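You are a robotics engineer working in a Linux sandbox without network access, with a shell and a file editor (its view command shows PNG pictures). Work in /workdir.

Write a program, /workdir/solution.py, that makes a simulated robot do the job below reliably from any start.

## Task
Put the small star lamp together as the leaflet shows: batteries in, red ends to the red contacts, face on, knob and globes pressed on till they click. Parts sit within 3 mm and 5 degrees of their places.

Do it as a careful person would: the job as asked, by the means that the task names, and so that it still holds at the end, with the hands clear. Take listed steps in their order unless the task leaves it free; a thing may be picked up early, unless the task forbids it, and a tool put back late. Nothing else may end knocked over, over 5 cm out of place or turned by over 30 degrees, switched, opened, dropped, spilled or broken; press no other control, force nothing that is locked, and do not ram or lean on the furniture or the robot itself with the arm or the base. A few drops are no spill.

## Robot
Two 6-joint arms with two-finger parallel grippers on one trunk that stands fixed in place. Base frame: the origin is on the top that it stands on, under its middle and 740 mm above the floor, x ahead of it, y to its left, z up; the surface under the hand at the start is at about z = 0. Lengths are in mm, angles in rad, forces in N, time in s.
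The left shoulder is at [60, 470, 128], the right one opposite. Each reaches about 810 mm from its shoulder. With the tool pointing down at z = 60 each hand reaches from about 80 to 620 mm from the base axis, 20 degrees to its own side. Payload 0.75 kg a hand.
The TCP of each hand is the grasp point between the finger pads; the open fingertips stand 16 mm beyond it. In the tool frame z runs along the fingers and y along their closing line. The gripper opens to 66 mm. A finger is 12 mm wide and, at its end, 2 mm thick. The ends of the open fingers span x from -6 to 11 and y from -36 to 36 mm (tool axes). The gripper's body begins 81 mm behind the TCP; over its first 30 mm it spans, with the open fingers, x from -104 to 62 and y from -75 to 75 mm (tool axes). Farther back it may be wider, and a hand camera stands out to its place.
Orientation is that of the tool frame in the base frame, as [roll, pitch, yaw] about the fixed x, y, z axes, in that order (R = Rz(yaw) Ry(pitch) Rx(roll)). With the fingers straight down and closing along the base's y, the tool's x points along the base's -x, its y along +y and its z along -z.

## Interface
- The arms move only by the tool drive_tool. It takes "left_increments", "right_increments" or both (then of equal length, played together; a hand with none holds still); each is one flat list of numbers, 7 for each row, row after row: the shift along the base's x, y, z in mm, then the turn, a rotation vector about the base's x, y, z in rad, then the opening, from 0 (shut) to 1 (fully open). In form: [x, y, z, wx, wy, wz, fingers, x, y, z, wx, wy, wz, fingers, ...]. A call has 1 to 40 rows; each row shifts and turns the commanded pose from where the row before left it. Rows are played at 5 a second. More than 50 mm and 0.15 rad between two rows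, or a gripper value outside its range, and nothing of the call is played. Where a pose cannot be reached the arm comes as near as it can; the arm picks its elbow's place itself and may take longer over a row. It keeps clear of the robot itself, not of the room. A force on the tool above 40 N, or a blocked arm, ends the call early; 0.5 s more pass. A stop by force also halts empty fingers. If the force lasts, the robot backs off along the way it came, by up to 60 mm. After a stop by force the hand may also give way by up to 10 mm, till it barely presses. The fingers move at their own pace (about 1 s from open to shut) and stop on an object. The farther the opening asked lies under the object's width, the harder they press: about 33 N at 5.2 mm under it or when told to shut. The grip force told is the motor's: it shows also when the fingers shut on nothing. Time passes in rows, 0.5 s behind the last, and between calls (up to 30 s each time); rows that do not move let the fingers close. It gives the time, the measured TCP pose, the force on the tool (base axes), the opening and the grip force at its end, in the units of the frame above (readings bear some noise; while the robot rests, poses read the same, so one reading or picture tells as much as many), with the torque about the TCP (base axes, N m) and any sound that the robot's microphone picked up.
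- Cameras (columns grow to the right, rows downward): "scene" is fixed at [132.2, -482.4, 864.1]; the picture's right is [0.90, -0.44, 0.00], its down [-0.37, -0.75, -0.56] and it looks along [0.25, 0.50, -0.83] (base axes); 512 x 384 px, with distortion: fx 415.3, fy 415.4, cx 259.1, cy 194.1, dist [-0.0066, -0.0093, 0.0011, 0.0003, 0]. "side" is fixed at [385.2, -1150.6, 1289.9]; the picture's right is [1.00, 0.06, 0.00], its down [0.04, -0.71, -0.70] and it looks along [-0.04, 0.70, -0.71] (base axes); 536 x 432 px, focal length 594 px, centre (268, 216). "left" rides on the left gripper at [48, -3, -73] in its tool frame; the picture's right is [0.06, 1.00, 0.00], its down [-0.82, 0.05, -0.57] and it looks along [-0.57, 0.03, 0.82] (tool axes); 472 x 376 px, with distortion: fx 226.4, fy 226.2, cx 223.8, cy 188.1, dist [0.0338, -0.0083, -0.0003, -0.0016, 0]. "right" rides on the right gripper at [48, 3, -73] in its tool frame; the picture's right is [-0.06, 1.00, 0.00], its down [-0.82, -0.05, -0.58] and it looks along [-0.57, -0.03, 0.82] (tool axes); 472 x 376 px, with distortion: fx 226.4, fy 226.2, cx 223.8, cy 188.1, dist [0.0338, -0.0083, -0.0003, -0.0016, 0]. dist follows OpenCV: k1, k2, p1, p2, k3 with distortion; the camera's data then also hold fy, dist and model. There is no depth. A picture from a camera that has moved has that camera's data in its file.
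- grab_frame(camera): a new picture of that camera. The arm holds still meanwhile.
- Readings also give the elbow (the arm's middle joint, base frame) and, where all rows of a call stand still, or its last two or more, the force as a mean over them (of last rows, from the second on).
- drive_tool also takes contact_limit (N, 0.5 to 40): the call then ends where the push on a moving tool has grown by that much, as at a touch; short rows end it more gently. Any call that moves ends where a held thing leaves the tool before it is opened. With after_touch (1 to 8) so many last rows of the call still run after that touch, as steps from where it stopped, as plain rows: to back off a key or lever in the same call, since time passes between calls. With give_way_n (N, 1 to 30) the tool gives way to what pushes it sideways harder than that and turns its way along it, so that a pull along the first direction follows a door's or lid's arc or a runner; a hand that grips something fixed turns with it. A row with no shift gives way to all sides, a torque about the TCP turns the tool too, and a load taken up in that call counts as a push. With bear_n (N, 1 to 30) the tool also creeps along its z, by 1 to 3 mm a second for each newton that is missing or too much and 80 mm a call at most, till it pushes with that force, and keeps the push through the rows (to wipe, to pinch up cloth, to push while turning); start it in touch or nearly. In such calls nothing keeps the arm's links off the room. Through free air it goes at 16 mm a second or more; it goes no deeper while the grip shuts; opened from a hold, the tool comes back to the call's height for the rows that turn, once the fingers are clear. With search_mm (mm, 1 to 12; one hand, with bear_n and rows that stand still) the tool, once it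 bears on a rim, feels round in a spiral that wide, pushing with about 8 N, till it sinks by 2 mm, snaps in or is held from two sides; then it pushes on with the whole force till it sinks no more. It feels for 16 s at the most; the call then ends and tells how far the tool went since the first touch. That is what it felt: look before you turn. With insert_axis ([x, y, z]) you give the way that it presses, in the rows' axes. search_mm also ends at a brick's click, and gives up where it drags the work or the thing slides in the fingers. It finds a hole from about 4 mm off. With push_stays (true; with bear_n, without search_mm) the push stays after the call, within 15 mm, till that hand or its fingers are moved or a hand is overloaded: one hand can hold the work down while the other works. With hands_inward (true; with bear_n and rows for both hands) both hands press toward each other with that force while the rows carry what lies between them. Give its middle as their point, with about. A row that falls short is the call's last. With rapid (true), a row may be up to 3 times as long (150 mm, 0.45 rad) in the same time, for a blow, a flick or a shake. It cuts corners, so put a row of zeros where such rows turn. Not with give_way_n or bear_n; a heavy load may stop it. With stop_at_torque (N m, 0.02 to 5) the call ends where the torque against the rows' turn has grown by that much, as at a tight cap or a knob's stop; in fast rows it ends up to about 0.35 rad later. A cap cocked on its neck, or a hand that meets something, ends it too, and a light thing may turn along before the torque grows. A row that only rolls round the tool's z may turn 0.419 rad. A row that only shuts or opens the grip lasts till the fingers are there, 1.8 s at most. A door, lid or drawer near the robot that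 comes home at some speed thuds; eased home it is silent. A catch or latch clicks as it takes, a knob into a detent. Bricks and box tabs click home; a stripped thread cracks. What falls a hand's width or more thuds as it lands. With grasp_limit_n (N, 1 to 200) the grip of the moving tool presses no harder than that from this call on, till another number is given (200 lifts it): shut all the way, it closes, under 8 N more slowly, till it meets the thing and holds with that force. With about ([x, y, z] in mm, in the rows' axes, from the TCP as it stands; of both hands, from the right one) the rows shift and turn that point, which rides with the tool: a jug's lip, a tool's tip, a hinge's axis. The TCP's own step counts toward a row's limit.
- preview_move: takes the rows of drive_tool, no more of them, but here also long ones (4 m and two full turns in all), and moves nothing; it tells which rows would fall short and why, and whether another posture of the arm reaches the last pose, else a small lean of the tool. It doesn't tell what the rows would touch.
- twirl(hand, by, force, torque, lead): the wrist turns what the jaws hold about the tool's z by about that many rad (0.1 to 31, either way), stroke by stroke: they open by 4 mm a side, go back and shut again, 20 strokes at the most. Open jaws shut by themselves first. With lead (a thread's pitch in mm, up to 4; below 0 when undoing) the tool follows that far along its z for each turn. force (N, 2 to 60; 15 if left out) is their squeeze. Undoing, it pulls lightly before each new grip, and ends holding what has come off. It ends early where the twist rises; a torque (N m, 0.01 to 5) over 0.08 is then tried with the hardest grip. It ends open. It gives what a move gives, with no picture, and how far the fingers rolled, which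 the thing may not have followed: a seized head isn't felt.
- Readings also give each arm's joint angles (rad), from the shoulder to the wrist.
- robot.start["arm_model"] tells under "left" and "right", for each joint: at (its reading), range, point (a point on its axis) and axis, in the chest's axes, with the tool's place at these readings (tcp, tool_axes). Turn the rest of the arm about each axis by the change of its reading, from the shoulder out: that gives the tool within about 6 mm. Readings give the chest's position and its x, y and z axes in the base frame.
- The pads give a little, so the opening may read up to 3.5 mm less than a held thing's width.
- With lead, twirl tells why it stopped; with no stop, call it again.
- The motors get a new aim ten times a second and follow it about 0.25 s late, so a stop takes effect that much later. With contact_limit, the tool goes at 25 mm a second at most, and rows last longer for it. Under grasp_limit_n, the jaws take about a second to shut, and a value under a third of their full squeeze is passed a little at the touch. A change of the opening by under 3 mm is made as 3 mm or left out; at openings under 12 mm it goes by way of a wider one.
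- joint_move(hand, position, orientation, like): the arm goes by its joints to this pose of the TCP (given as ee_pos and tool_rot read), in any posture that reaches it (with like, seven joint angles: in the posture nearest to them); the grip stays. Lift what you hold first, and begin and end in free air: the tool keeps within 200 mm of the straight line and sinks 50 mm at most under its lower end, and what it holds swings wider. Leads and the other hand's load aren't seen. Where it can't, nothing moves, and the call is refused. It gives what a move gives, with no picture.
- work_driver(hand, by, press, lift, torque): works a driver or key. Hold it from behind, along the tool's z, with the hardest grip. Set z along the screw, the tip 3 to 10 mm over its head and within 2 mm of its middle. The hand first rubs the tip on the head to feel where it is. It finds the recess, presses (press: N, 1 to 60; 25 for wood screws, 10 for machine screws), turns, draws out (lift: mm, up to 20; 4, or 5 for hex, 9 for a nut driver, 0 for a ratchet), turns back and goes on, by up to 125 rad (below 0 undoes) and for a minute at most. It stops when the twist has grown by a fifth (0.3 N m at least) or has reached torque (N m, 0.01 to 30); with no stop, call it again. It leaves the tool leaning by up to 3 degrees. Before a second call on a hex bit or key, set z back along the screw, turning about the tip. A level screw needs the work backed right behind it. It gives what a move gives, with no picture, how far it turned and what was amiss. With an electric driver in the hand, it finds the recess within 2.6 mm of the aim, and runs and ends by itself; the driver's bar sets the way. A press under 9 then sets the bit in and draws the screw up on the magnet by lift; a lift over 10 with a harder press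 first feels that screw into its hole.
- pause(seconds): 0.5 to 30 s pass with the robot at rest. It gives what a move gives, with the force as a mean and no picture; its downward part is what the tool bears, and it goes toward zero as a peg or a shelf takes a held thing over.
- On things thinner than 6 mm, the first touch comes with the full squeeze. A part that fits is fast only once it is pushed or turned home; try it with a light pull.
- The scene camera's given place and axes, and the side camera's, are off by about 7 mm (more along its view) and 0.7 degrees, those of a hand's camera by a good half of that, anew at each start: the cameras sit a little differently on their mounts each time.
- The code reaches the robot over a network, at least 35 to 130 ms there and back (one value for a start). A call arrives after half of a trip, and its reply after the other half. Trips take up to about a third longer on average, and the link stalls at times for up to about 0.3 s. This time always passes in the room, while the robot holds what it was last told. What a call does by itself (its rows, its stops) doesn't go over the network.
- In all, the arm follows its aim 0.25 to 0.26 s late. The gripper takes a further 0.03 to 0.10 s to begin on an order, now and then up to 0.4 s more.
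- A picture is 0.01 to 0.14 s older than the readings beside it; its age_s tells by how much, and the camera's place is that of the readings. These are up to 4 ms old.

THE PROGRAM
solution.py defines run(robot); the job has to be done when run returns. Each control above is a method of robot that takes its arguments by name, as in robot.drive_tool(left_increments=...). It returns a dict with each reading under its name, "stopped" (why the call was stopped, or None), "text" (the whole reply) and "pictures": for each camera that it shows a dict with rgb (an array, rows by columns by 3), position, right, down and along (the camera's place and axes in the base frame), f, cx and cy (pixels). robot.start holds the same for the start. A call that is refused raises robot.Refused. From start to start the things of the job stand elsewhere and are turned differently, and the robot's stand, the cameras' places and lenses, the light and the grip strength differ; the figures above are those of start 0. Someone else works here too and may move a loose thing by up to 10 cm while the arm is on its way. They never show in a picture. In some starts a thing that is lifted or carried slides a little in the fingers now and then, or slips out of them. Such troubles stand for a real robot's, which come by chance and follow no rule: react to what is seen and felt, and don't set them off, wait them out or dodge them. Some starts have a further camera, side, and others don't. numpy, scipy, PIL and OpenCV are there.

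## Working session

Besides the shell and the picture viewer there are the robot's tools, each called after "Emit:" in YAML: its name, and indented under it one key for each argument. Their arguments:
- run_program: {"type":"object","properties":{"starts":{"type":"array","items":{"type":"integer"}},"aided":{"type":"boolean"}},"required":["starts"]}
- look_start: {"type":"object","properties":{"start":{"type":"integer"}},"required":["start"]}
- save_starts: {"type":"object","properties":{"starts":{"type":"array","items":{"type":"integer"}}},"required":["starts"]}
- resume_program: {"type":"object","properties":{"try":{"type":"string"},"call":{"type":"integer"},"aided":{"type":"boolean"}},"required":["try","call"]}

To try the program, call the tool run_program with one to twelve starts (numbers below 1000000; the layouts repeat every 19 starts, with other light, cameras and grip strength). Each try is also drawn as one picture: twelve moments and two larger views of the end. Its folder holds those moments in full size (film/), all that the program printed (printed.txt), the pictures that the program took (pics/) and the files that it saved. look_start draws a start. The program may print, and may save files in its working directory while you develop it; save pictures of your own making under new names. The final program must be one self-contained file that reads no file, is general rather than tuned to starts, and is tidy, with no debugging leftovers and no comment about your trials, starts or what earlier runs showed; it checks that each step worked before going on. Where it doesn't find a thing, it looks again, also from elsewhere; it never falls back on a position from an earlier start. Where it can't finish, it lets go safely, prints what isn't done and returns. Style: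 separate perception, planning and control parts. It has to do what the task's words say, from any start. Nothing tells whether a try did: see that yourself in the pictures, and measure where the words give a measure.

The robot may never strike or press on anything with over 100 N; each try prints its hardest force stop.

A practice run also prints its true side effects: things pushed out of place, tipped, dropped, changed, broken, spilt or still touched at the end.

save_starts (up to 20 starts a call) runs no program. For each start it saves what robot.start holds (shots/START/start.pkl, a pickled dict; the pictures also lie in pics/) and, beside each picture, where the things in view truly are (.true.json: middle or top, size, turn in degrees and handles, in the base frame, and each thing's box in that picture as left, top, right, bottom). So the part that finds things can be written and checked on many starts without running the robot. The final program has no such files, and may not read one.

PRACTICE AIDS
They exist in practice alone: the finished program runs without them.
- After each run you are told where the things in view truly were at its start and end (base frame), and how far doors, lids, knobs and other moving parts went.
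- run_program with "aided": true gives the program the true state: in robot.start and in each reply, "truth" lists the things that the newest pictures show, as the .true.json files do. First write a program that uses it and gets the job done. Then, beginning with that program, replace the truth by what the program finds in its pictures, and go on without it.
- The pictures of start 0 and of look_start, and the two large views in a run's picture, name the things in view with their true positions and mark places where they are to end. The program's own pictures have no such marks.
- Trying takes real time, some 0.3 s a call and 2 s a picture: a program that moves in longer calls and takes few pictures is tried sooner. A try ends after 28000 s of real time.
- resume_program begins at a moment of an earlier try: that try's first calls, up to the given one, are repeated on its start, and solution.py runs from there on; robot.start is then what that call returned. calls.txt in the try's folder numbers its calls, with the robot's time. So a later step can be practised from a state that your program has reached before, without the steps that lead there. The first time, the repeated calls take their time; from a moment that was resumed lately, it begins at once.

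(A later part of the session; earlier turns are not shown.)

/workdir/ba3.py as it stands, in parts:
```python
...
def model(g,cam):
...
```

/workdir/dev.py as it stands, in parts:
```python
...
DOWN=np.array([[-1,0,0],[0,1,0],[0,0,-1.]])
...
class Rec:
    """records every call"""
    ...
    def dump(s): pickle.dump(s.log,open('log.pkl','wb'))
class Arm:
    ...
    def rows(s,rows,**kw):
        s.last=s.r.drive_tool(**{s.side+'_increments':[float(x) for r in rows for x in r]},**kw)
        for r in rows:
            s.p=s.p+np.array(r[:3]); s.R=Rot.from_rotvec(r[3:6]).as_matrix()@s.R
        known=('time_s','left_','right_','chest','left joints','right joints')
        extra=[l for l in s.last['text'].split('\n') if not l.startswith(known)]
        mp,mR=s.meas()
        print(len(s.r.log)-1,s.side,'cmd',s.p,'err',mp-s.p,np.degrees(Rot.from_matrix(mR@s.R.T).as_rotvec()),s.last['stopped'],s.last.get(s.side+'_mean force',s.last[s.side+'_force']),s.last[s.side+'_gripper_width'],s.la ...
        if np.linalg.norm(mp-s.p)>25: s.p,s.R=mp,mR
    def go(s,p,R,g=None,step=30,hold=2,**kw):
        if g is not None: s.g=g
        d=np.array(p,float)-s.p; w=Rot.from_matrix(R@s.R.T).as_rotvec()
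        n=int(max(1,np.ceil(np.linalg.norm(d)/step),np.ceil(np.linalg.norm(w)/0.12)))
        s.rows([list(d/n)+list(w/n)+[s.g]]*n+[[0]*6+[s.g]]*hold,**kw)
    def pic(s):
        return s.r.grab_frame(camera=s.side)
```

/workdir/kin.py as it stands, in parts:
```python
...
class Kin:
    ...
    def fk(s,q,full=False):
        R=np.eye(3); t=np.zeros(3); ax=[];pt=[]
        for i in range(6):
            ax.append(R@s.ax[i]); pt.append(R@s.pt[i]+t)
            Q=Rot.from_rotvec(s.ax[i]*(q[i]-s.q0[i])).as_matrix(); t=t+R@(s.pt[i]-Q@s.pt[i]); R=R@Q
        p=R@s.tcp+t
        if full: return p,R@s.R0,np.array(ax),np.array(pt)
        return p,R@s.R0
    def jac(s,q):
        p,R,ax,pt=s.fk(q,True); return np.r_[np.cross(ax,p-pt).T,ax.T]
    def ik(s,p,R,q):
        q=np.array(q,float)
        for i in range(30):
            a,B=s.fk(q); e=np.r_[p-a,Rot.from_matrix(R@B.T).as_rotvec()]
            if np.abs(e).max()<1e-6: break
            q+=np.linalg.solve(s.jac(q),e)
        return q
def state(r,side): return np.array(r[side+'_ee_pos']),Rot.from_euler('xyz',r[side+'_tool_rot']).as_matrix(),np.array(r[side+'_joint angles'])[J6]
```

```bash
cd /workdir; cat > k3.py <<'EOF'
from kin import *
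L=log('004')
for side,stop in [('right',49),('left',122)]:
    K=Kin(L[0][2],side)
    p0,R0,q0=state(L[0][2],side)
    def data(x):
        p=p0+x[:3]; R=Rot.from_rotvec(np.radians(x[3:6])).as_matrix()@R0; out=[]
        for i,(n,kw,r) in enumerate(L[:stop]):
            if n=='drive_tool' and side+'_increments' in kw:
                for row in np.reshape(kw[side+'_increments'],(-1,7)): p=p+row[:3]; R=Rot.from_rotvec(row[3:6]).as_matrix()@R
                pm,Rm,q=state(r,side); qc=K.ik(p,R,q)
                J=K.jac(q); tau=J[:3].T@np.array(r[side+'_mean force'])/1000+J[3:].T@np.array(r[side+'_moment'])
                out.append(np.r_[i,np.degrees(qc-q),tau,q])
        return np.array(out)
    def res(x):
        d=data(x); return np.r_[(d[:,1:7]+d[:,7:13]*x[6:12]-x[12:18]).ravel(),x[12:18]*.1,x[6:12]*1e-3]
    s=least_squares(res,np.zeros(18)); print(side,s.x[:6],'deg/Nm',s.x[6:12],'bias',s.x[12:],'rms',s.fun[:-12].reshape(-1,6).std(0))
    print(data(s.x))
EOF
python3 k3.py
```

```text
right [ 0.1   0.07  0.06  0.05 -0.1   1.19] deg/Nm [ 0.46 -0.9   0.32  1.17 -0.21  0.21] bias [ 0.26 -0.85 -0.11 -0.93 -0.75 -0.8 ] rms [0.34 1.51 2.76 0.88 2.19 0.68]
[[ 2.   -0.07  0.11 -0.7   0.24  0.03 -1.31 -0.06  1.13  2.34 -0.05  1.71 -0.03  1.05  0.57  0.83 -0.01  1.74  1.05]
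 [ 4.   -0.07 -0.78 -0.78  0.12  0.55 -1.3   0.02 -0.54 -2.17 -0.03 -1.68  0.02  1.05  0.57  1.04 -0.    1.55  1.05]
 [ 6.    0.21 -0.33 -0.9   0.24  0.33 -1.13 -0.08 -0.42 -1.8  -0.07 -1.24 -0.03  1.07  0.56  1.26 -0.01  1.34  1.07]
 [ 8.   -0.14  0.83 -2.08  0.15  0.76 -1.38  0.41  0.86  2.17 -0.18  1.74  0.03  0.92  0.78  0.85  0.28  1.74  0.94]
 [10.   -0.05 -0.56 -0.62  0.04  0.01 -0.85  0.34  0.06 -1.9  -0.1  -1.42 -0.03  1.23  0.46  1.47 -0.36  1.14  1.36]
 [12.    0.08  0.01 -0.7  -0.51 -0.1  -0.95 -0.07  0.76  2.2  -0.08  1.56  0.08  1.04  0.55  1.04  0.01  1.56  0.26]
 [14.    0.64 -1.24 -0.42 -0.51  0.29 -0.51 -0.18 -0.03 -2.   -0.11 -1.54 -0.03  1.04  0.55  1.29  0.01  1.32  0.26]
 [16.   -0.12 -3.09  5.74 -0.65 -1.57 -1.28  0.1   0.1   0.42  0.09  0.6  -0.07  1.01  1.03  0.36  0.09  2.07  0.25]
 [18.    0.31 -0.19 -1.93 -0.1   2.01 -1.04 -0.1   0.25 -1.72 -0.17 -1.1  -0.06  1.1   0.29  1.75 -0.15  0.77  0.4 ]
 [20.    0.4   1.02 -2.54 -1.54  1.27 -0.89  0.27  0.65  2.07  0.12  1.49  0.12  1.04  0.54  1.07  0.03  1.54 -0.53]
 [22.    0.21  0.14 -1.53 -1.54  0.97 -0.63 -0.01 -0.29 -1.73  0.01 -1.2   0.05  1.03  0.53  1.3   0.03  1.31 -0.55]
 [24.    0.79  4.14 -8.79 -2.04  4.63 -1.6  -0.33  0.76  1.77  0.03  1.79 -0.1   1.1   0.95  0.52 -0.13  1.98 -0.5 ]
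 [26.    0.62 -0.96 -0.67 -2.62  0.08  0.96 -0.12  0.15 -1.65  0.17 -1.1   0.05  0.92  0.34  1.67  0.31  0.89 -0.82]
 [28.    1.08 -0.52 -0.24 -1.93 -1.15 -0.68 -0.03  0.7   2.23  0.02  1.65  0.05  1.03  0.56  1.03  0.04  1.58 -1.32]
 [30.    0.41 -0.49  0.82 -1.93 -1.55 -0.45  0.14 -0.93 -0.75  0.14 -0.14  0.09  1.01  0.58  1.2   0.04  1.38 -1.35]
 [32.    0.78 -0.39  0.03 -2.29 -0.63  0.05 -0.48  0.75  2.17  0.11  1.61 -0.08  1.18  0.7   0.98 -0.28  1.62 -1.17]
 [34.    0.56 -2.3   0.9  -1.62 -1.47 -0.39 -0.64 -0.12 -2.1   0.11 -1.64  0.02  0.84  0.58  1.3   0.39  1.31 -1.62]
 [36.    0.69 -2.07  2.13 -1.33 -3.47 -1.15 -0.15  0.85  2.33 -0.    1.71  0.07  1.03  0.59  0.98  0.02  1.63 -2.1 ]
 [38.   -0.06 -1.55  2.41 -1.33 -3.41 -1.11  0.04 -0.92 -0.66  0.11 -0.06  0.06  1.02  0.64  1.1   0.02  1.45 -2.12]
 [40.    0.53 -2.18  1.63 -2.12 -2.63  0.67  0.39 -0.11 -2.11 -0.16 -1.55 -0.08  1.19  0.49  1.37 -0.31  1.23 -1.86]
 [42.    0.11 -2.67  3.81 -0.71 -4.15 -2.05  0.38  1.    2.22 -0.19  1.94  0.04  0.89  0.9   0.68  0.29  1.83 -2.21]
 [44.   -0.08 -3.72  3.43  0.16 -4.02 -1.6  -0.24 -0.46 -2.38  0.   -1.98  0.07  1.05  0.62  0.96 -0.    1.64 -2.88]
 [46.   -0.5  -2.25  3.5   0.16 -4.13 -1.56  0.24 -1.08 -0.78  0.18 -0.11  0.13  1.05  0.68  1.03 -0.    1.48 -2.88]
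 [48.    0.09 -2.62  2.48 -0.14 -4.06 -0.63 -0.05 -0.03 -1.76 -0.08 -1.17 -0.01  1.09  0.36  1.58 -0.13  0.95 -2.77]]
left [ 1.9  -0.41  9.68 -1.33 -0.59  0.03] deg/Nm [ 0.85  0.43  0.34 -0.38 -0.32  2.84] bias [-0.1  -0.17 -0.64 -0.03 -0.2  -0.05] rms [0.22 0.38 0.21 0.17 0.19 0.23]
[[  1.    -0.25  -0.65  -0.1   -0.02  -0.26  -0.17   0.02  -0.2   -1.54   0.04  -0.87   0.1    0.61  -0.21   1.87   0.01   1.47   0.61]
 [ 85.     0.54   0.07  -1.21  -0.21  -0.     0.46  -0.17   0.55   1.78  -0.17   0.99  -0.06   0.63   0.02   1.8    0.02   1.32   0.62]
 [ 87.     0.47   0.63  -0.6   -0.13  -0.27   0.35  -0.27  -0.56  -0.54  -0.14  -0.02  -0.03   0.65   0.09   2.03   0.02   1.01   0.65]
 [ 89.    -0.2   -0.44  -0.46  -0.07  -0.42  -0.23  -0.02   0.18  -1.31  -0.19  -0.74  -0.04   0.87  -0.05   2.3   -0.41   0.7    1.16]
 [ 91.    -0.26   0.24  -1.46  -0.01   0.07  -0.51   0.08   0.3    1.74   0.03   0.91   0.07   0.63   0.03   1.78   0.03   1.35  -0.41]
 [ 93.    -0.46   0.5   -0.62   0.08  -0.29  -0.45   0.12  -0.6   -0.69   0.21  -0.1    0.09   0.62   0.1    2.02   0.03   1.03  -0.44]
 [ 95.    -0.21  -0.35  -0.25   0.33  -0.88  -0.26   0.03   0.09  -1.37   0.16  -0.69   0.02   0.47  -0.09   2.33   0.36   0.66  -0.84]
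 [ 97.     0.13   0.19  -1.6   -0.19   0.29  -0.29  -0.14   0.47   1.81   0.02   0.93   0.09   0.63   0.04   1.77   0.02   1.37  -1.46]
 [ 99.    -0.2    0.03  -0.41  -0.17  -0.14   0.02   0.15  -0.6   -0.67   0.18  -0.09   0.08   0.6    0.16   1.95   0.02   1.07  -1.51]
 [101.    -0.12  -0.06  -0.4    0.29   0.2   -0.25   0.21  -0.38   0.04   0.06   0.19  -0.     0.34   0.2    1.95   0.38   1.11  -1.95]
 [103.     0.07  -1.11  -1.22  -0.15  -0.23  -0.7   -0.3    0.89   0.76  -0.03  -0.06   0.1    0.65   0.07   1.76  -0.01   1.38  -2.48]
 [105.    -0.33  -0.32  -0.26  -0.15  -0.05  -0.45   0.1   -0.66  -0.62   0.14  -0.02   0.08   0.63   0.2    1.89  -0.01   1.08  -2.5 ]
 [107.    -0.25  -0.44  -1.08   0.09   0.22  -0.05   0.31   0.31   1.71  -0.03   0.97   0.05   0.51   0.46   1.57   0.15   1.47  -2.68]
 [109.     0.14  -0.84  -0.77  -0.24  -0.16   0.29  -0.22   0.76   0.49  -0.19  -0.14  -0.05   0.63   0.05   1.77   0.03   1.35  -0.43]
 [111.    -0.35  -0.13  -0.22  -0.21  -0.12  -0.05   0.24  -0.56  -0.68   0.22  -0.1    0.09   0.62   0.11   2.01   0.03   1.03  -0.45]
 [113.    -0.38  -0.75   0.04   0.33  -0.48  -0.26   0.07   0.03  -1.32   0.22  -0.64   0.04   0.47  -0.08   2.33   0.36   0.65  -0.84]
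 [115.    -0.3   -0.14  -0.83   0.18  -0.3    0.03  -0.09   0.36   1.71  -0.08   0.88  -0.04   0.66   0.02   1.79  -0.02   1.33   1.7 ]
 [117.    -0.06   0.28  -0.32   0.02  -0.45  -0.12  -0.16  -0.71  -0.71  -0.08  -0.08  -0.08   0.69   0.14   1.97  -0.02   1.03   1.75]
 [119.    -0.02  -0.07  -1.01  -0.18   0.08   0.03  -0.32   0.41   1.68   0.16   0.97  -0.04   0.93   0.25   1.89  -0.36   1.17   2.15]
 [121.     0.27  -0.24  -1.02  -0.02  -0.15   0.17   0.17   0.6    0.48   0.13  -0.15   0.05   0.6   -0.22   1.89   0.01   1.47   0.6 ]]
```

```bash
cd /workdir; cat > solution.py <<'EOF'
import sys; sys.path.insert(0,'/workdir')
from dev import *
from kin import Kin,state,camR
def run(robot):
    robot=Rec(robot)
    try: main(robot)
    finally: robot.dump()
def main(robot):
    L=Arm(robot,'left'); R=Arm(robot,'right'); K=Kin(robot.start,'right')
    L.go([300,350,200],DOWN)
    for P in ([300,-30,130],[300,-230,130]):
        R.go(P,DOWN,hold=0)
        for k in range(3):
            pc=R.pic()['pictures']['right']; p,Q,q=state(R.last,'right'); print(p,q*1000,Q.T@(pc['position']-p),pc['position'],K.fk(q)[0])
            R.last=robot.pause(seconds=0.5)
        q=K.ik(R.p,R.R,state(R.last,'right')[2])
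        for j in range(6):
            for d in [2,.3,.3,-.3,-.3,-.3,-.3,-.3,-.3,-.3,-.3,.6,.6,.6,.6,-2.6]:
                q[j]+=np.radians(d); p,Q=K.fk(q); R.go(p,Q,hold=0)
EOF
sed -i 's/        print(len(s.r.log)-1,s.side/        if extra or s.last["stopped"] or getattr(s,"verbose",0): print(len(s.r.log)-1,s.side/' dev.py
```

```text
(no output)
```

Emit:
run_program:
  starts: [0,2,4]

```text
start 0: the program ran to its end; ended at 164 s after 207 calls; force stops 0; side effects: none; picture: runs/005_start0/film.png
truly, at the start (base frame, mm): star face plate middle [348.0, 253.0, 10.0], turned -54.0 degrees; battery middle [199.0, -268.0, 7.0], turned -57.0 degrees; battery middle [467.0, -183.0, 7.0], turned -55.0 degrees; lamp globe middle [282.0, -191.0, 13.0], turned 32.0 degrees; lamp globe middle [340.0, -265.0, 13.0], turned 9.0 degrees; lamp globe middle [119.0, -220.0, 13.0], turned -68.0 degrees; lamp globe middle [566.0, -246.0, 13.0], turned 72.0 degrees; lamp globe middle [255.0, -293.0, 13.0], turned 26.0 degrees; lamp globe middle [364.0, -188.0, 13.0], turned -162.0 degrees; dimmer knob middle [515.0, -256.0, 7.0], turned -99.0 degrees; star lamp case middle [315.0, -30.0, 29.0], turned -90.0 degrees; cinnamon tin middle [308.0, -385.0, 43.0], turned -124.0 degrees; cloves tin middle [228.0, -385.0, 43.0], turned -56.0 degrees; battery card middle [426.0, -255.0, 6.0], turned -90.0 degrees; poppy seeds tin middle [388.0, -385.0, 43.0], turned -107.0 degrees; leaflet middle [631.0, 20.0, 133.0], turned -90.0 degrees
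truly, at the end (base frame, mm): star face plate middle [348.0, 253.0, 10.0], turned -54.0 degrees; battery middle [199.0, -268.0, 7.0], turned -57.0 degrees; battery middle [467.0, -183.0, 7.0], turned -55.0 degrees; lamp globe middle [282.0, -191.0, 13.0], turned 32.0 degrees; lamp globe middle [340.0, -265.0, 13.0], turned 9.0 degrees; lamp globe middle [119.0, -220.0, 13.0], turned -68.0 degrees; lamp globe middle [566.0, -246.0, 13.0], turned 72.0 degrees; lamp globe middle [255.0, -293.0, 13.0], turned 26.0 degrees; lamp globe middle [364.0, -188.0, 13.0], turned -162.0 degrees; dimmer knob middle [515.0, -256.0, 7.0], turned -99.0 degrees; cinnamon tin middle [308.0, -385.0, 43.0], turned -124.0 degrees; battery card middle [426.0, -255.0, 6.0], turned -90.0 degrees; cloves tin middle [228.0, -385.0, 43.0], turned -56.0 degrees; poppy seeds tin middle [388.0, -385.0, 43.0], turned -107.0 degrees; salt mill head middle [323.0, 455.0, 20.0], turned 90.0 degrees; star lamp case middle [315.0, -30.0, 29.0], turned -90.0 degrees
[299.5 -35.  126.9] [1068.  524. 1154.   -2. 1482. 1070.] [ 48.07   2.9  -72.31] [251.8 -30.9 199.4] [299.55 -35.29 126.11]
[299.9 -34.3 127.1] [1068.  525. 1150.   -2. 1482. 1070.] [ 48.37   2.74 -72.3 ] [251.9 -30.5 199.6] [299.99 -34.48 126.79]
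[300.8 -32.5 126.8] [1068.  525. 1150.   -2. 1470. 1070.] [ 48.21   2.96 -72.61] [252.6 -29.2 199.4] [301.15 -32.38 126.77]
[ 297.  -229.5  128.2] [ 792.  -12. 1925.    2. 1232.  792.] [ 48.32   2.51 -72.36] [ 248.9 -226.8  200.7] [ 297.09 -229.23  128.27]
[ 296.6 -229.9  128.1] [ 792.  -14. 1927.    2. 1232.  792.] [ 48.12   2.71 -72.46] [ 248.7 -227.   200.7] [ 296.66 -229.66  128.38]
[ 296.4 -230.   127.9] [ 792.  -14. 1929.    2. 1232.  792.] [ 48.17   2.71 -72.46] [ 248.6 -227.1  200.6] [ 296.24 -230.09  127.81]

start 2: the program ran to its end; ended at 172 s after 207 calls; force stops 0; side effects: none; picture: runs/005_start2/film.png
truly, at the start (base frame, mm): star face plate middle [348.0, 253.0, 10.0], turned -54.0 degrees; battery middle [555.0, -253.0, 7.0], turned -38.0 degrees; battery middle [306.0, -208.0, 7.0], turned -144.0 degrees; lamp globe middle [272.0, -309.0, 13.0], turned -47.0 degrees; lamp globe middle [148.0, -227.0, 13.0], turned -96.0 degrees; lamp globe middle [89.0, -174.0, 13.0], turned -97.0 degrees; lamp globe middle [202.0, -277.0, 13.0], turned -101.0 degrees; lamp globe middle [528.0, -363.0, 13.0], turned 135.0 degrees; lamp globe middle [326.0, -279.0, 17.0], turned 116.0 degrees; dimmer knob middle [491.0, -188.0, 7.0], turned -62.0 degrees; pepper mill barrel middle [358.0, 540.0, 46.0], turned 90.0 degrees; poppy seeds tin middle [388.0, -385.0, 43.0], turned -107.0 degrees; cinnamon tin middle [308.0, -385.0, 43.0], turned -124.0 degrees; thyme tin middle [388.0, -465.0, 43.0], turned -73.0 degrees; mace tin middle [308.0, -465.0, 43.0], turned -90.0 degrees; salt mill head middle [323.0, 455.0, 20.0], turned 90.0 degrees
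truly, at the end (base frame, mm): star face plate middle [348.0, 253.0, 10.0], turned -54.0 degrees; battery middle [555.0, -253.0, 7.0], turned -38.0 degrees; battery middle [306.0, -208.0, 7.0], turned -144.0 degrees; lamp globe middle [272.0, -309.0, 13.0], turned -47.0 degrees; lamp globe middle [148.0, -227.0, 13.0], turned -96.0 degrees; lamp globe middle [89.0, -174.0, 13.0], turned -97.0 degrees; lamp globe middle [202.0, -277.0, 13.0], turned -101.0 degrees; lamp globe middle [528.0, -363.0, 13.0], turned 135.0 degrees; lamp globe middle [326.0, -279.0, 17.0], turned 116.0 degrees; dimmer knob middle [491.0, -188.0, 7.0], turned -62.0 degrees; cinnamon tin middle [308.0, -385.0, 43.0], turned -124.0 degrees; battery card middle [426.0, -255.0, 6.0], turned -90.0 degrees; cloves tin middle [228.0, -385.0, 43.0], turned -56.0 degrees; poppy seeds tin middle [388.0, -385.0, 43.0], turned -107.0 degrees; salt mill head middle [323.0, 455.0, 20.0], turned 90.0 degrees; star lamp case middle [315.0, -30.0, 29.0], turned -90.0 degrees
[298.2 -34.3 126.5] [1075.  522. 1157.  -10. 1477. 1075.] [ 46.91   3.51 -72.46] [251.  -29.5 198.7] [298.06 -34.19 126.27]
[298.7 -33.6 126.5] [1075.  524. 1154.  -10. 1477. 1075.] [ 47.41   3.15 -72.55] [251.  -29.3 198.8] [298.39 -33.58 126.17]
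[298.8 -33.5 126.6] [1075.  524. 1154.  -10. 1477. 1075.] [ 47.41   3.25 -72.45] [251.1 -29.1 198.8] [298.39 -33.58 126.17]
[ 298.  -229.8  127.9] [ 796.   -5. 1916.  -10. 1243.  805.] [ 47.57   2.62 -71.96] [ 250.6 -225.6  199.9] [ 298.16 -229.55  128.47]
[ 297.5 -230.6  127.8] [ 796.   -7. 1920.  -10. 1243.  803.] [ 47.27   3.17 -72.17] [ 250.4 -225.9  200. ] [ 297.32 -230.41  128.03]
[ 297.4 -230.7  127.8] [ 796.   -7. 1922.  -10. 1243.  803.] [ 47.17   3.17 -72.17] [ 250.4 -226.   200. ] [ 296.9  -230.83  127.47]

start 4: the program ran to its end; ended at 165 s after 207 calls; force stops 0; side effects: none; picture: runs/005_start4/film.png
truly, at the start (base frame, mm): star face plate middle [303.0, 268.0, 10.0], turned -177.0 degrees; battery middle [254.0, -263.0, 7.0], turned 175.0 degrees; battery middle [274.0, -213.0, 7.0], turned 8.0 degrees; lamp globe middle [130.0, -188.0, 13.0], turned -94.0 degrees; lamp globe middle [196.0, -259.0, 13.0], turned 175.0 degrees; lamp globe middle [319.0, -311.0, 13.0], turned -67.0 degrees; lamp globe middle [469.0, -185.0, 13.0], turned -20.0 degrees; lamp globe middle [100.0, -263.0, 13.0], turned -134.0 degrees; lamp globe middle [344.0, -227.0, 13.0], turned -180.0 degrees; dimmer knob middle [548.0, -249.0, 7.0], turned -72.0 degrees; cinnamon tin middle [308.0, -385.0, 43.0], turned -124.0 degrees; star lamp case middle [315.0, -30.0, 29.0], turned -90.0 degrees; poppy seeds tin middle [388.0, -385.0, 43.0], turned -107.0 degrees; cloves tin middle [228.0, -385.0, 43.0], turned -56.0 degrees; mace tin middle [308.0, -465.0, 43.0], turned -90.0 degrees; thyme tin middle [388.0, -465.0, 43.0], turned -73.0 degrees
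truly, at the end (base frame, mm): star face plate middle [303.0, 268.0, 10.0], turned -177.0 degrees; battery middle [254.0, -263.0, 7.0], turned 175.0 degrees; battery middle [274.0, -213.0, 7.0], turned 8.0 degrees; lamp globe middle [130.0, -188.0, 13.0], turned -94.0 degrees; lamp globe middle [196.0, -259.0, 13.0], turned 175.0 degrees; lamp globe middle [319.0, -311.0, 13.0], turned -67.0 degrees; lamp globe middle [469.0, -185.0, 13.0], turned -20.0 degrees; lamp globe middle [100.0, -263.0, 13.0], turned -134.0 degrees; lamp globe middle [344.0, -227.0, 13.0], turned -180.0 degrees; dimmer knob middle [548.0, -249.0, 7.0], turned -72.0 degrees; cinnamon tin middle [308.0, -385.0, 43.0], turned -124.0 degrees; battery card middle [426.0, -255.0, 6.0], turned -90.0 degrees; cloves tin middle [228.0, -385.0, 43.0], turned -56.0 degrees; poppy seeds tin middle [388.0, -385.0, 43.0], turned -107.0 degrees; salt mill head middle [323.0, 455.0, 20.0], turned 90.0 degrees; star lamp case middle [315.0, -30.0, 29.0], turned -90.0 degrees
[298.6 -34.9 126.5] [1073.  518. 1161.   -9. 1473. 1070.] [ 47.04   3.58 -72.75] [251.4 -30.5 199.1] [298.76 -34.57 127.01]
[299.1 -34.  127. ] [1073.  522. 1155.   -9. 1477. 1070.] [ 47.55   2.69 -72.34] [251.4 -30.4 199.2] [299.04 -34.05 126.81]
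[299.2 -33.8 127. ] [1073.  522. 1155.   -9. 1477. 1070.] [ 47.65   2.59 -72.34] [251.4 -30.3 199.2] [299.04 -34.05 126.81]
[ 298.4 -229.4  126.6] [ 794.   -2. 1920.   -7. 1237.  798.] [ 47.72   2.34 -72.5 ] [ 250.9 -226.   199.2] [ 298.25 -229.58  126.32]
[ 297.5 -230.   126.3] [ 794.   -3. 1923.   -7. 1236.  798.] [ 47.02   2.64 -72.7 ] [ 250.7 -226.3  199.1] [ 297.75 -230.08  125.82]
[ 297.5 -230.1  126.3] [ 794.   -3. 1923.   -7. 1236.  798.] [ 47.12   2.64 -72.6 ] [ 250.6 -226.4  199. ] [ 297.75 -230.08  125.82]
```

```bash
cd /workdir; ls runs; cat > k4.py <<'EOF'
from kin import *
import sys
for run in sys.argv[1:]:
    L=log(run); side='right'; K=Kin(L[0][2],side); p,R,q0=state(L[0][2],side); out=[]
    for i,(n,kw,r) in enumerate(L):
        if n=='drive_tool' and side+'_increments' in kw:
            for row in np.reshape(kw[side+'_increments'],(-1,7)): p=p+row[:3]; R=Rot.from_rotvec(row[3:6]).as_matrix()@R
            pm,Rm,q=state(r,side); qc=K.ik(p,R,q); out.append(np.degrees(np.r_[qc,q,K.ik(pm,Rm,q)]))
    out=np.array(out)
    for b in range(2):
        for j in range(6):
            o=out[b*97+1+16*j:b*97+17+16*j]; print(run,b,j,o[:,j]-o[:,6+j],'noise',(o[:,6+j]-o[:,12+j]).std().round(3),'others',np.delete(o[:,6:12].std(0),j).max().round(3))
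EOF
python3 k4.py 005 006 007
```

```text
002_start6
003_start0
004_start0
005_start0
005_start2
005_start4
005 0 0 [-0.04  0.26  0.1  -0.2  -0.5  -0.4  -0.3  -0.31 -0.44 -0.63 -0.64  0.07 -0.01  0.07  0.1  -0.33] noise 0.033 others 0.128
005 0 1 [ 0.41  0.14  0.21 -0.09 -0.39 -0.69 -0.99 -1.29 -1.48 -1.38 -1.68 -1.02 -0.42  0.12  0.21 -1.59] noise 0.05 others 0.184
005 0 2 [ 0.08 -0.25  0.05 -0.42 -0.66 -0.85 -0.86 -0.93 -0.83 -0.85 -0.52 -0.26 -0.46 -0.55 -0.24 -0.72] noise 0.065 others 0.144
005 0 3 [0.72 0.85 0.63 0.56 0.26 0.65 0.35 0.17 0.44 0.14 0.41 0.95 0.75 0.55 0.75 0.21] noise 0.045 others 0.16
005 0 4 [ 0.36  0.48  0.44  0.14 -0.16  0.34  0.04  0.37 -0.04  0.23 -0.07  0.36  0.16  0.36  0.44  0.07] noise 0.09 others 0.055
005 0 5 [ 0.02  0.15  0.11 -0.19 -0.49 -0.68 -0.98 -0.76 -1.06 -0.79 -0.98 -0.38  0.05  0.02  0.05 -0.66] noise 0.054 others 0.147
005 1 0 [-0.11 -0.09 -0.14 -0.5  -0.8  -0.69 -0.59 -0.72 -0.79 -0.69 -0.7  -0.1  -0.02 -0.11 -0.14 -0.73] noise 0.06 others 0.097
005 1 1 [ 0.67  0.46  0.59  0.29 -0.13 -0.31 -0.44 -0.23 -0.53 -0.54 -0.55  0.05  0.65  0.79  0.76 -0.52] noise 0.038 others 0.163
005 1 2 [ 0.1   0.    0.02 -0.28 -0.58 -0.71 -1.01 -1.02 -0.81 -0.94 -0.72 -0.24 -0.09 -0.24  0.02 -0.81] noise 0.051 others 0.104
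005 1 3 [ 0.66  0.56  0.63  0.21 -0.09  0.13  0.35  0.05  0.32  0.02  0.23  0.55  0.86  0.66  0.74  0.03] noise 0.067 others 0.062
005 1 4 [-0.04  0.09  0.16 -0.2  -0.44 -0.11 -0.41 -0.14 -0.44 -0.11 -0.41  0.08 -0.01 -0.04 -0.01 -0.09] noise 0.041 others 0.057
005 1 5 [-0.05  0.02  0.32  0.02 -0.28 -0.58 -0.65 -0.66 -0.79 -0.98 -0.65 -0.28  0.04 -0.16  0.21 -0.85] noise 0.076 others 0.082Traceback (most recent call last):
  File "/workdir/k4.py", line 4, in <module>
    L=log(run); side='right'; K=Kin(L[0][2],side); p,R,q0=state(L[0][2],side); out=[]
  File "/workdir/tools.py", line 31, in log
    def log(run): return pickle.load(open(glob.glob(f'runs/{run}*/log.pkl')[0],'rb'))
                                          ~~~~~~~~~~~~~~~~~~~~~~~~~~~~~~~~~^^^
IndexError: list index out of range
```

```bash
cd /workdir; python3 k4.py 005_start2 005_start4 | cut -c1-120; mkdir -p src; cat > src/a_base.py <<'EOF'
"""Puts the small star lamp together: batteries, face, knob and globes.

Units are mm and rad, in the robot's base frame, unless a name says otherwise.
"""
import itertools
from dataclasses import dataclass, field

import cv2
import numpy as np
from scipy import ndimage
from scipy.optimize import least_squares
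from scipy.spatial.transform import Rotation

cv2.setNumThreads(1)

# ======================================================================
# Geometry helpers
# ======================================================================

DEG = np.pi / 180
X, Y, Z = np.eye(3)
DOWN = np.diag([-1.0, 1.0, -1.0])       # fingers down, closing along y


def unit(v):
    v = np.asarray(v, float)
    return v / np.maximum(np.linalg.norm(v, axis=-1, keepdims=True), 1e-12)


def wrap(angle, period=2 * np.pi):
    return (angle + period / 2) % period - period / 2


def turn(rotvec):
    return Rotation.from_rotvec(np.array(rotvec, float)).as_matrix()


def rotvec(matrix):
    return Rotation.from_matrix(matrix).as_rotvec()


def spin(axis, angle):
    """Rotation matrices about base axis 0, 1 or 2, for any array of angles."""
    angle = np.asarray(angle, float)
    i, j = (axis + 1) % 3, (axis + 2) % 3
    out = np.zeros(angle.shape + (3, 3))
    out[..., axis, axis] = 1
    out[..., i, i] = out[..., j, j] = np.cos(angle)
    out[..., j, i] = np.sin(angle)
    out[..., i, j] = -np.sin(angle)
    return out


def heading(angle):
    angle = np.asarray(angle, float)
    return np.stack([np.cos(angle), np.sin(angle), np.zeros_like(angle)], -1)


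def bearing(v):
    return np.arctan2(v[..., 1], v[..., 0])


def tool_axes(yaw, pitch=0.0, roll=0.0):
    """Fingers down, the camera looking toward yaw; pitch > 0 tips the fingers that way."""
    return spin(2, yaw) @ spin(0, roll) @ spin(1, -np.asarray(pitch)) @ DOWN


@dataclass
class Pose:
    p: np.ndarray
    R: np.ndarray

    def __call__(self, points):
        return np.asarray(points, float) @ self.R.T + self.p

    def __matmul__(self, other):
        return Pose(self(other.p), self.R @ other.R)

    def inv(self):
        return Pose(-self.R.T @ self.p, self.R.T)

    def shifted(self, by):
        return Pose(self.p + by, self.R)

    def nudged(self, step):
        """Shifted by step[:3] and turned in place by the rotation vector step[3:]."""
        return Pose(self.p + step[:3], turn(step[3:]) @ self.R)

    def step_to(self, other):
        return np.r_[other.p - self.p, rotvec(other.R @ self.R.T)]

    @property
    def yaw(self):
        return float(bearing(self.R[:, 0]))


def level_pose(x, y, yaw, z=0.0):
    return Pose(np.array([x, y, z], float), spin(2, yaw))


class Kinematics:
    """Closed-form model of one arm: waist, shoulder, elbow and a ball wrist."""

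    def __init__(self, model, chest):
        point = np.array(model["point"], float)
        upper, fore = point[3] - point[1], point[5] - point[3]
        self.shoulder = point[1] + chest
        self.upper, self.fore = np.linalg.norm(upper), np.linalg.norm(fore)
        self.hand = np.linalg.norm(model["tcp"] - point[5])
        self.crook = model["at"][3] - np.arccos(unit(upper) @ unit(fore))
        self.range = np.delete(np.array(model["range"], float), 2, axis=0)

    def links(self, q):
        """Elbow, wrist, TCP and tool axes for joint angles of shape (..., 6)."""
        q = np.asarray(q, float)
        waist = spin(2, q[..., 0])
        elbow = self.shoulder + self.upper * (waist @ spin(1, q[..., 1] + self.crook))[..., 2]
        forearm = waist @ spin(1, q[..., 1] + q[..., 2])
        wrist = elbow + self.fore * forearm[..., 2]
        axes = forearm @ spin(2, q[..., 3]) @ spin(1, q[..., 4]) @ spin(2, q[..., 5])
        return elbow, wrist, wrist + self.hand * axes[..., 2], axes

    def forward(self, q):
        return Pose(*self.links(q)[2:])

    def inverse(self, p, axes):
        """Joint angles for tool poses; out of reach, the elbow comes out straight."""
        w = p - self.hand * axes[..., 2] - self.shoulder
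        out = np.hypot(w[..., 0], w[..., 1])
        bend = np.arccos(np.clip((out ** 2 + w[..., 2] ** 2 - self.upper ** 2 - self.fore ** 2)
                                 / (2 * self.upper * self.fore), -1, 1))
        waist = bearing(w)
        lift = np.arctan2(out, w[..., 2]) - self.crook - np.arctan2(
            self.fore * np.sin(bend), self.upper + self.fore * np.cos(bend))
        m = np.swapaxes(spin(2, waist) @ spin(1, lift + bend + self.crook), -1, -2) @ axes
        return np.stack([waist, lift, bend + self.crook, np.arctan2(m[..., 1, 2], m[..., 0, 2]),
                         np.arccos(np.clip(m[..., 2, 2], -1, 1)),
                         np.arctan2(m[..., 2, 1], -m[..., 2, 0])], -1)

    def jacobian(self, q):
        here = self.forward(q)
        return np.stack([here.step_to(self.forward(q + 1e-5 * e)) / 1e-5 for e in np.eye(6)], 1)

    def levers(self, q):
        """How hard the arm's weight pulls on each joint, in arbitrary units near 1."""
        q = np.asarray(q, float)
        elbow, wrist, tcp, axes = self.links(q)
        out = heading(q[..., 0])
        hand = (tcp - wrist) / 2
        reach = lambda a, b: np.sum((a - b) * out, -1)
        forearm = spin(2, q[..., 0]) @ spin(1, q[..., 1] + q[..., 2])
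        pitch_axis = (forearm @ spin(2, q[..., 3]))[..., 1]
        about = lambda axis: np.sum(np.cross(hand, -Z) * axis, -1) / 100
        at_elbow = (1.25 * reach(wrist, elbow) + 0.9 * reach(hand, 0)) / 400
        at_shoulder = at_elbow + 2.0 * reach(elbow, self.shoulder) / 400
        zero = np.zeros_like(at_elbow)
        return np.stack([zero, at_shoulder, at_elbow, about(forearm[..., 2]), about(pitch_axis), zero], -1)

    def slack(self, q):
        """Least distance of a posture from joint ends, a straight elbow and a straight wrist."""
        low = np.maximum(self.range[:, 0] + 0.12, [-9, -9, self.crook + 0.35, -1.6, 0.3, -9])
        high = np.minimum(self.range[:, 1] - 0.12, [9, 9, 2.75, 1.6, 1.92, 9])
        return np.minimum(q - low, high - q).min(-1)
EOF
cat > collect1.py <<'EOF'
import sys,pickle; sys.path.insert(0,'/workdir'); sys.path.insert(0,'/workdir/src')
from a_base import *
from dev import Rec
class A:
    def __init__(s,robot,side):
        s.r=robot; s.side=side; s.k=Kinematics(robot.start['arm_model'][side],np.array(robot.start['chest position'])); s.last=robot.start; s.cmd=s.read(); s.g=1.
    def read(s): return Pose(np.array(s.last[s.side+'_ee_pos']),Rotation.from_euler('xyz',s.last[s.side+'_tool_rot']).as_matrix())
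    def ok(s,p,R): return s.k.slack(s.k.inverse(np.array(p,float),R))>0
    def go(s,p,R,g=None,pic=True):
        if g is not None: s.g=g
        p=np.array(p,float); q1=s.k.inverse(p,R); q0=s.k.inverse(s.cmd.p,s.cmd.R)
        if s.k.slack(q1)<-0.2: print('skip',p); return
        n=2
        while True:
            P=[]
            for t in np.linspace(0,1,n+1):
                f=s.k.forward(q0+(q1-q0)*t); f.p=s.cmd.p+(p-s.cmd.p)*t if 0 else f.p; P.append(f)
            P[0]=s.cmd
            st=np.array([a.step_to(b) for a,b in zip(P,P[1:])])
            if np.linalg.norm(st[:,:3],axis=1).max()<45 and np.linalg.norm(st[:,3:],axis=1).max()<.145: break
            n+=1
        rows=[list(r)+[s.g] for r in st]+[[0]*6+[s.g]]*2
        while rows:
            s.last=s.r.drive_tool(**{s.side+'_increments':[float(x) for r in rows[:40] for x in r]}); rows=rows[40:]
        s.cmd=P[-1]
        if s.last['stopped'] or 'reach' in s.last['text']: print(s.side,p,s.last['stopped'],[l for l in s.last['text'].split('\n') if 'reach' in l]); s.cmd=s.read()
        if pic: s.r.grab_frame(camera=s.side)
def run(robot):
    robot=Rec(robot)
    try: main(robot)
    finally: robot.dump()
def main(robot):
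    L=A(robot,'left'); R=A(robot,'right'); rng=np.random.default_rng(1)
    L.go([300,450,250],DOWN,pic=False)
    for x,y,z,yaw,pit in [(250,-50,240,45,-5),(300,-130,250,0,-10),(400,-200,250,0,-5),(450,-330,230,30,-10),(300,-330,250,30,-20),(150,-300,250,30,-20),(170,-150,250,-30,-15),(170,-200,250,180,-10),(380,-150,230,-90,-10),(480,-280,200,90,0),(260,-200,150,0,-10),(430,-230,150,0,-10),(130,-220,150,0,-20)]:
        R.go([x,y,z],tool_axes(yaw*DEG,pit*DEG))
    R.go([250,-200,240],DOWN,pic=False)
    T={t['name']:t for r in robot.log for t in r[2].get('truth',[])}
    C=np.array(T['star lamp case']['centre'])*[1,1,0]-[12,0,0]; F=np.array(T['star face plate']['centre'])*[1,1,0]
    def orbit(a,C,n,zmin):
        c=[]
        for k in range(3000):
            Rr=tool_axes(rng.uniform(-np.pi,np.pi),rng.uniform(-25,35)*DEG,rng.uniform(-25,25)*DEG); d=rng.uniform(150,260)
            ray=Rr@unit([-.35,rng.uniform(-.2,.2),.94]); p=C+[0,0,30]-ray*d-Rr@[48,0,-73]
            body=Pose(p,Rr)([[x,y,-81] for x in(-104,62) for y in(-75,75)])
            if p[2]>zmin and a.ok(p,Rr) and body[:,2].min()>110 and body[:,0].max()<540 and np.hypot(*p[:2])>200: c.append((a.k.inverse(p,Rr)[5],p,Rr))
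            if len(c)>=n: break
        for _,p,Rr in sorted(c,key=lambda x:x[0]): a.go(p,Rr)
    orbit(R,C,14,125)
    R.go([250,-200,240],DOWN,pic=False); R.go([300,-400,250],DOWN,pic=False)
    for x,y,z,yaw,pit in [(330,330,250,0,-20),(300,150,250,-45,-10),(250,50,240,-45,-5)]:
        L.go([x,y,z],tool_axes(yaw*DEG,pit*DEG))
    orbit(L,C,14,125)
    L.go([300,250,220],DOWN,pic=False)
    orbit(L,F,8,125)
EOF
cp collect1.py solution.py
```

```text
005_start2 0 0 [-0.1   0.08  0.1  -0.2  -0.5  -0.63 -0.64 -0.6  -0.61 -0.74 -0.7  -0.1  -0.13 -0.04 -0.02 -0.32] noise 0
005_start2 0 1 [ 0.72  0.85  0.63  0.33  0.03 -0.27 -0.57 -0.87 -1.17 -1.3  -1.37 -0.65 -0.05  0.32  0.63 -1.05] noise 0
005_start2 0 2 [-0.58 -0.79 -0.78 -0.97 -1.15 -1.28 -1.35 -1.19 -1.15 -0.76 -0.77 -0.17 -0.26 -0.18 -0.15 -1.37] noise 0
005_start2 0 3 [0.72 1.02 0.75 0.62 0.55 0.53 0.46 0.45 0.32 0.65 0.52 0.84 0.86 1.06 0.86 0.44] noise 0.051 others 0.13
005_start2 0 4 [ 0.18  0.08  0.26 -0.04 -0.17 -0.06 -0.25 -0.44 -0.22  0.05 -0.25  0.35  0.27  0.35 -0.25 -0.16] noise 0
005_start2 0 5 [-0.26  0.04 -0.35 -0.76 -0.77 -0.84 -1.14 -0.64 -0.89 -1.19 -0.68 -0.26 -0.29  0.03  0.06 -0.94] noise 0
005_start2 1 0 [ 0.01 -0.09 -0.02 -0.32 -0.62 -0.52 -0.82 -0.49 -0.73 -0.8  -0.7  -0.1  -0.3  -0.33  0.1  -0.73] noise 0
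005_start2 1 1 [ 1.08  0.75  1.05  0.69  0.39  0.09 -0.21 -0.45 -0.35 -0.25 -0.44  0.16  0.76  0.85  0.87 -0.52] noise 0
005_start2 1 2 [-0.13 -0.52 -0.22 -0.52 -0.7  -0.6  -0.73 -0.91 -0.81 -0.83 -1.01 -0.41 -0.1  -0.3  -0.1  -1.04] noise 0
005_start2 1 3 [0.71 0.96 0.86 0.33 0.26 0.13 0.23 0.21 0.14 0.13 0.4  0.72 0.63 0.71 0.45 0.32] noise 0.067 others 0.09
005_start2 1 4 [ 0.18  0.25  0.09 -0.21 -0.33 -0.41 -0.25 -0.15 -0.33 -0.23 -0.53 -0.04  0.1  -0.05  0.09 -0.62] noise 0
005_start2 1 5 [-0.55 -0.37 -0.35 -0.65 -0.95 -0.68 -0.98 -1.05 -1.07 -1.08 -1.26 -0.55 -0.18 -0.27 -0.24 -1.18] noise 0
005_start4 0 0 [-0.04  0.26  0.1  -0.2  -0.5  -0.4  -0.3  -0.31 -0.44 -0.63 -0.64  0.07 -0.01  0.07  0.1  -0.33] noise 0
005_start4 0 1 [ 0.41  0.14  0.21 -0.09 -0.39 -0.69 -0.99 -1.29 -1.48 -1.38 -1.68 -1.02 -0.42  0.12  0.21 -1.59] noise 0
005_start4 0 2 [ 0.08 -0.25  0.05 -0.42 -0.66 -0.85 -0.86 -0.93 -0.83 -0.85 -0.52 -0.26 -0.46 -0.55 -0.24 -0.72] noise 0
005_start4 0 3 [0.72 0.85 0.63 0.56 0.26 0.65 0.35 0.17 0.44 0.14 0.41 0.95 0.75 0.55 0.75 0.21] noise 0.045 others 0.16
005_start4 0 4 [ 0.36  0.48  0.44  0.14 -0.16  0.34  0.04  0.37 -0.04  0.23 -0.07  0.36  0.16  0.36  0.44  0.07] noise 0
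005_start4 0 5 [ 0.02  0.15  0.11 -0.19 -0.49 -0.68 -0.98 -0.76 -1.06 -0.79 -0.98 -0.38  0.05  0.02  0.05 -0.66] noise 0
005_start4 1 0 [-0.11 -0.09 -0.14 -0.5  -0.8  -0.69 -0.59 -0.72 -0.79 -0.69 -0.7  -0.1  -0.02 -0.11 -0.14 -0.73] noise 0
005_start4 1 1 [ 0.67  0.46  0.59  0.29 -0.13 -0.31 -0.44 -0.23 -0.53 -0.54 -0.55  0.05  0.65  0.79  0.76 -0.52] noise 0
005_start4 1 2 [ 0.1   0.    0.02 -0.28 -0.58 -0.71 -1.01 -1.02 -0.81 -0.94 -0.72 -0.24 -0.09 -0.24  0.02 -0.81] noise 0
005_start4 1 3 [ 0.66  0.56  0.63  0.21 -0.09  0.13  0.35  0.05  0.32  0.02  0.23  0.55  0.86  0.66  0.74  0.03] noise 0
005_start4 1 4 [-0.04  0.09  0.16 -0.2  -0.44 -0.11 -0.41 -0.14 -0.44 -0.11 -0.41  0.08 -0.01 -0.04 -0.01 -0.09] noise 0
005_start4 1 5 [-0.05  0.02  0.32  0.02 -0.28 -0.58 -0.65 -0.66 -0.79 -0.98 -0.65 -0.28  0.04 -0.16  0.21 -0.85] noise 0
```

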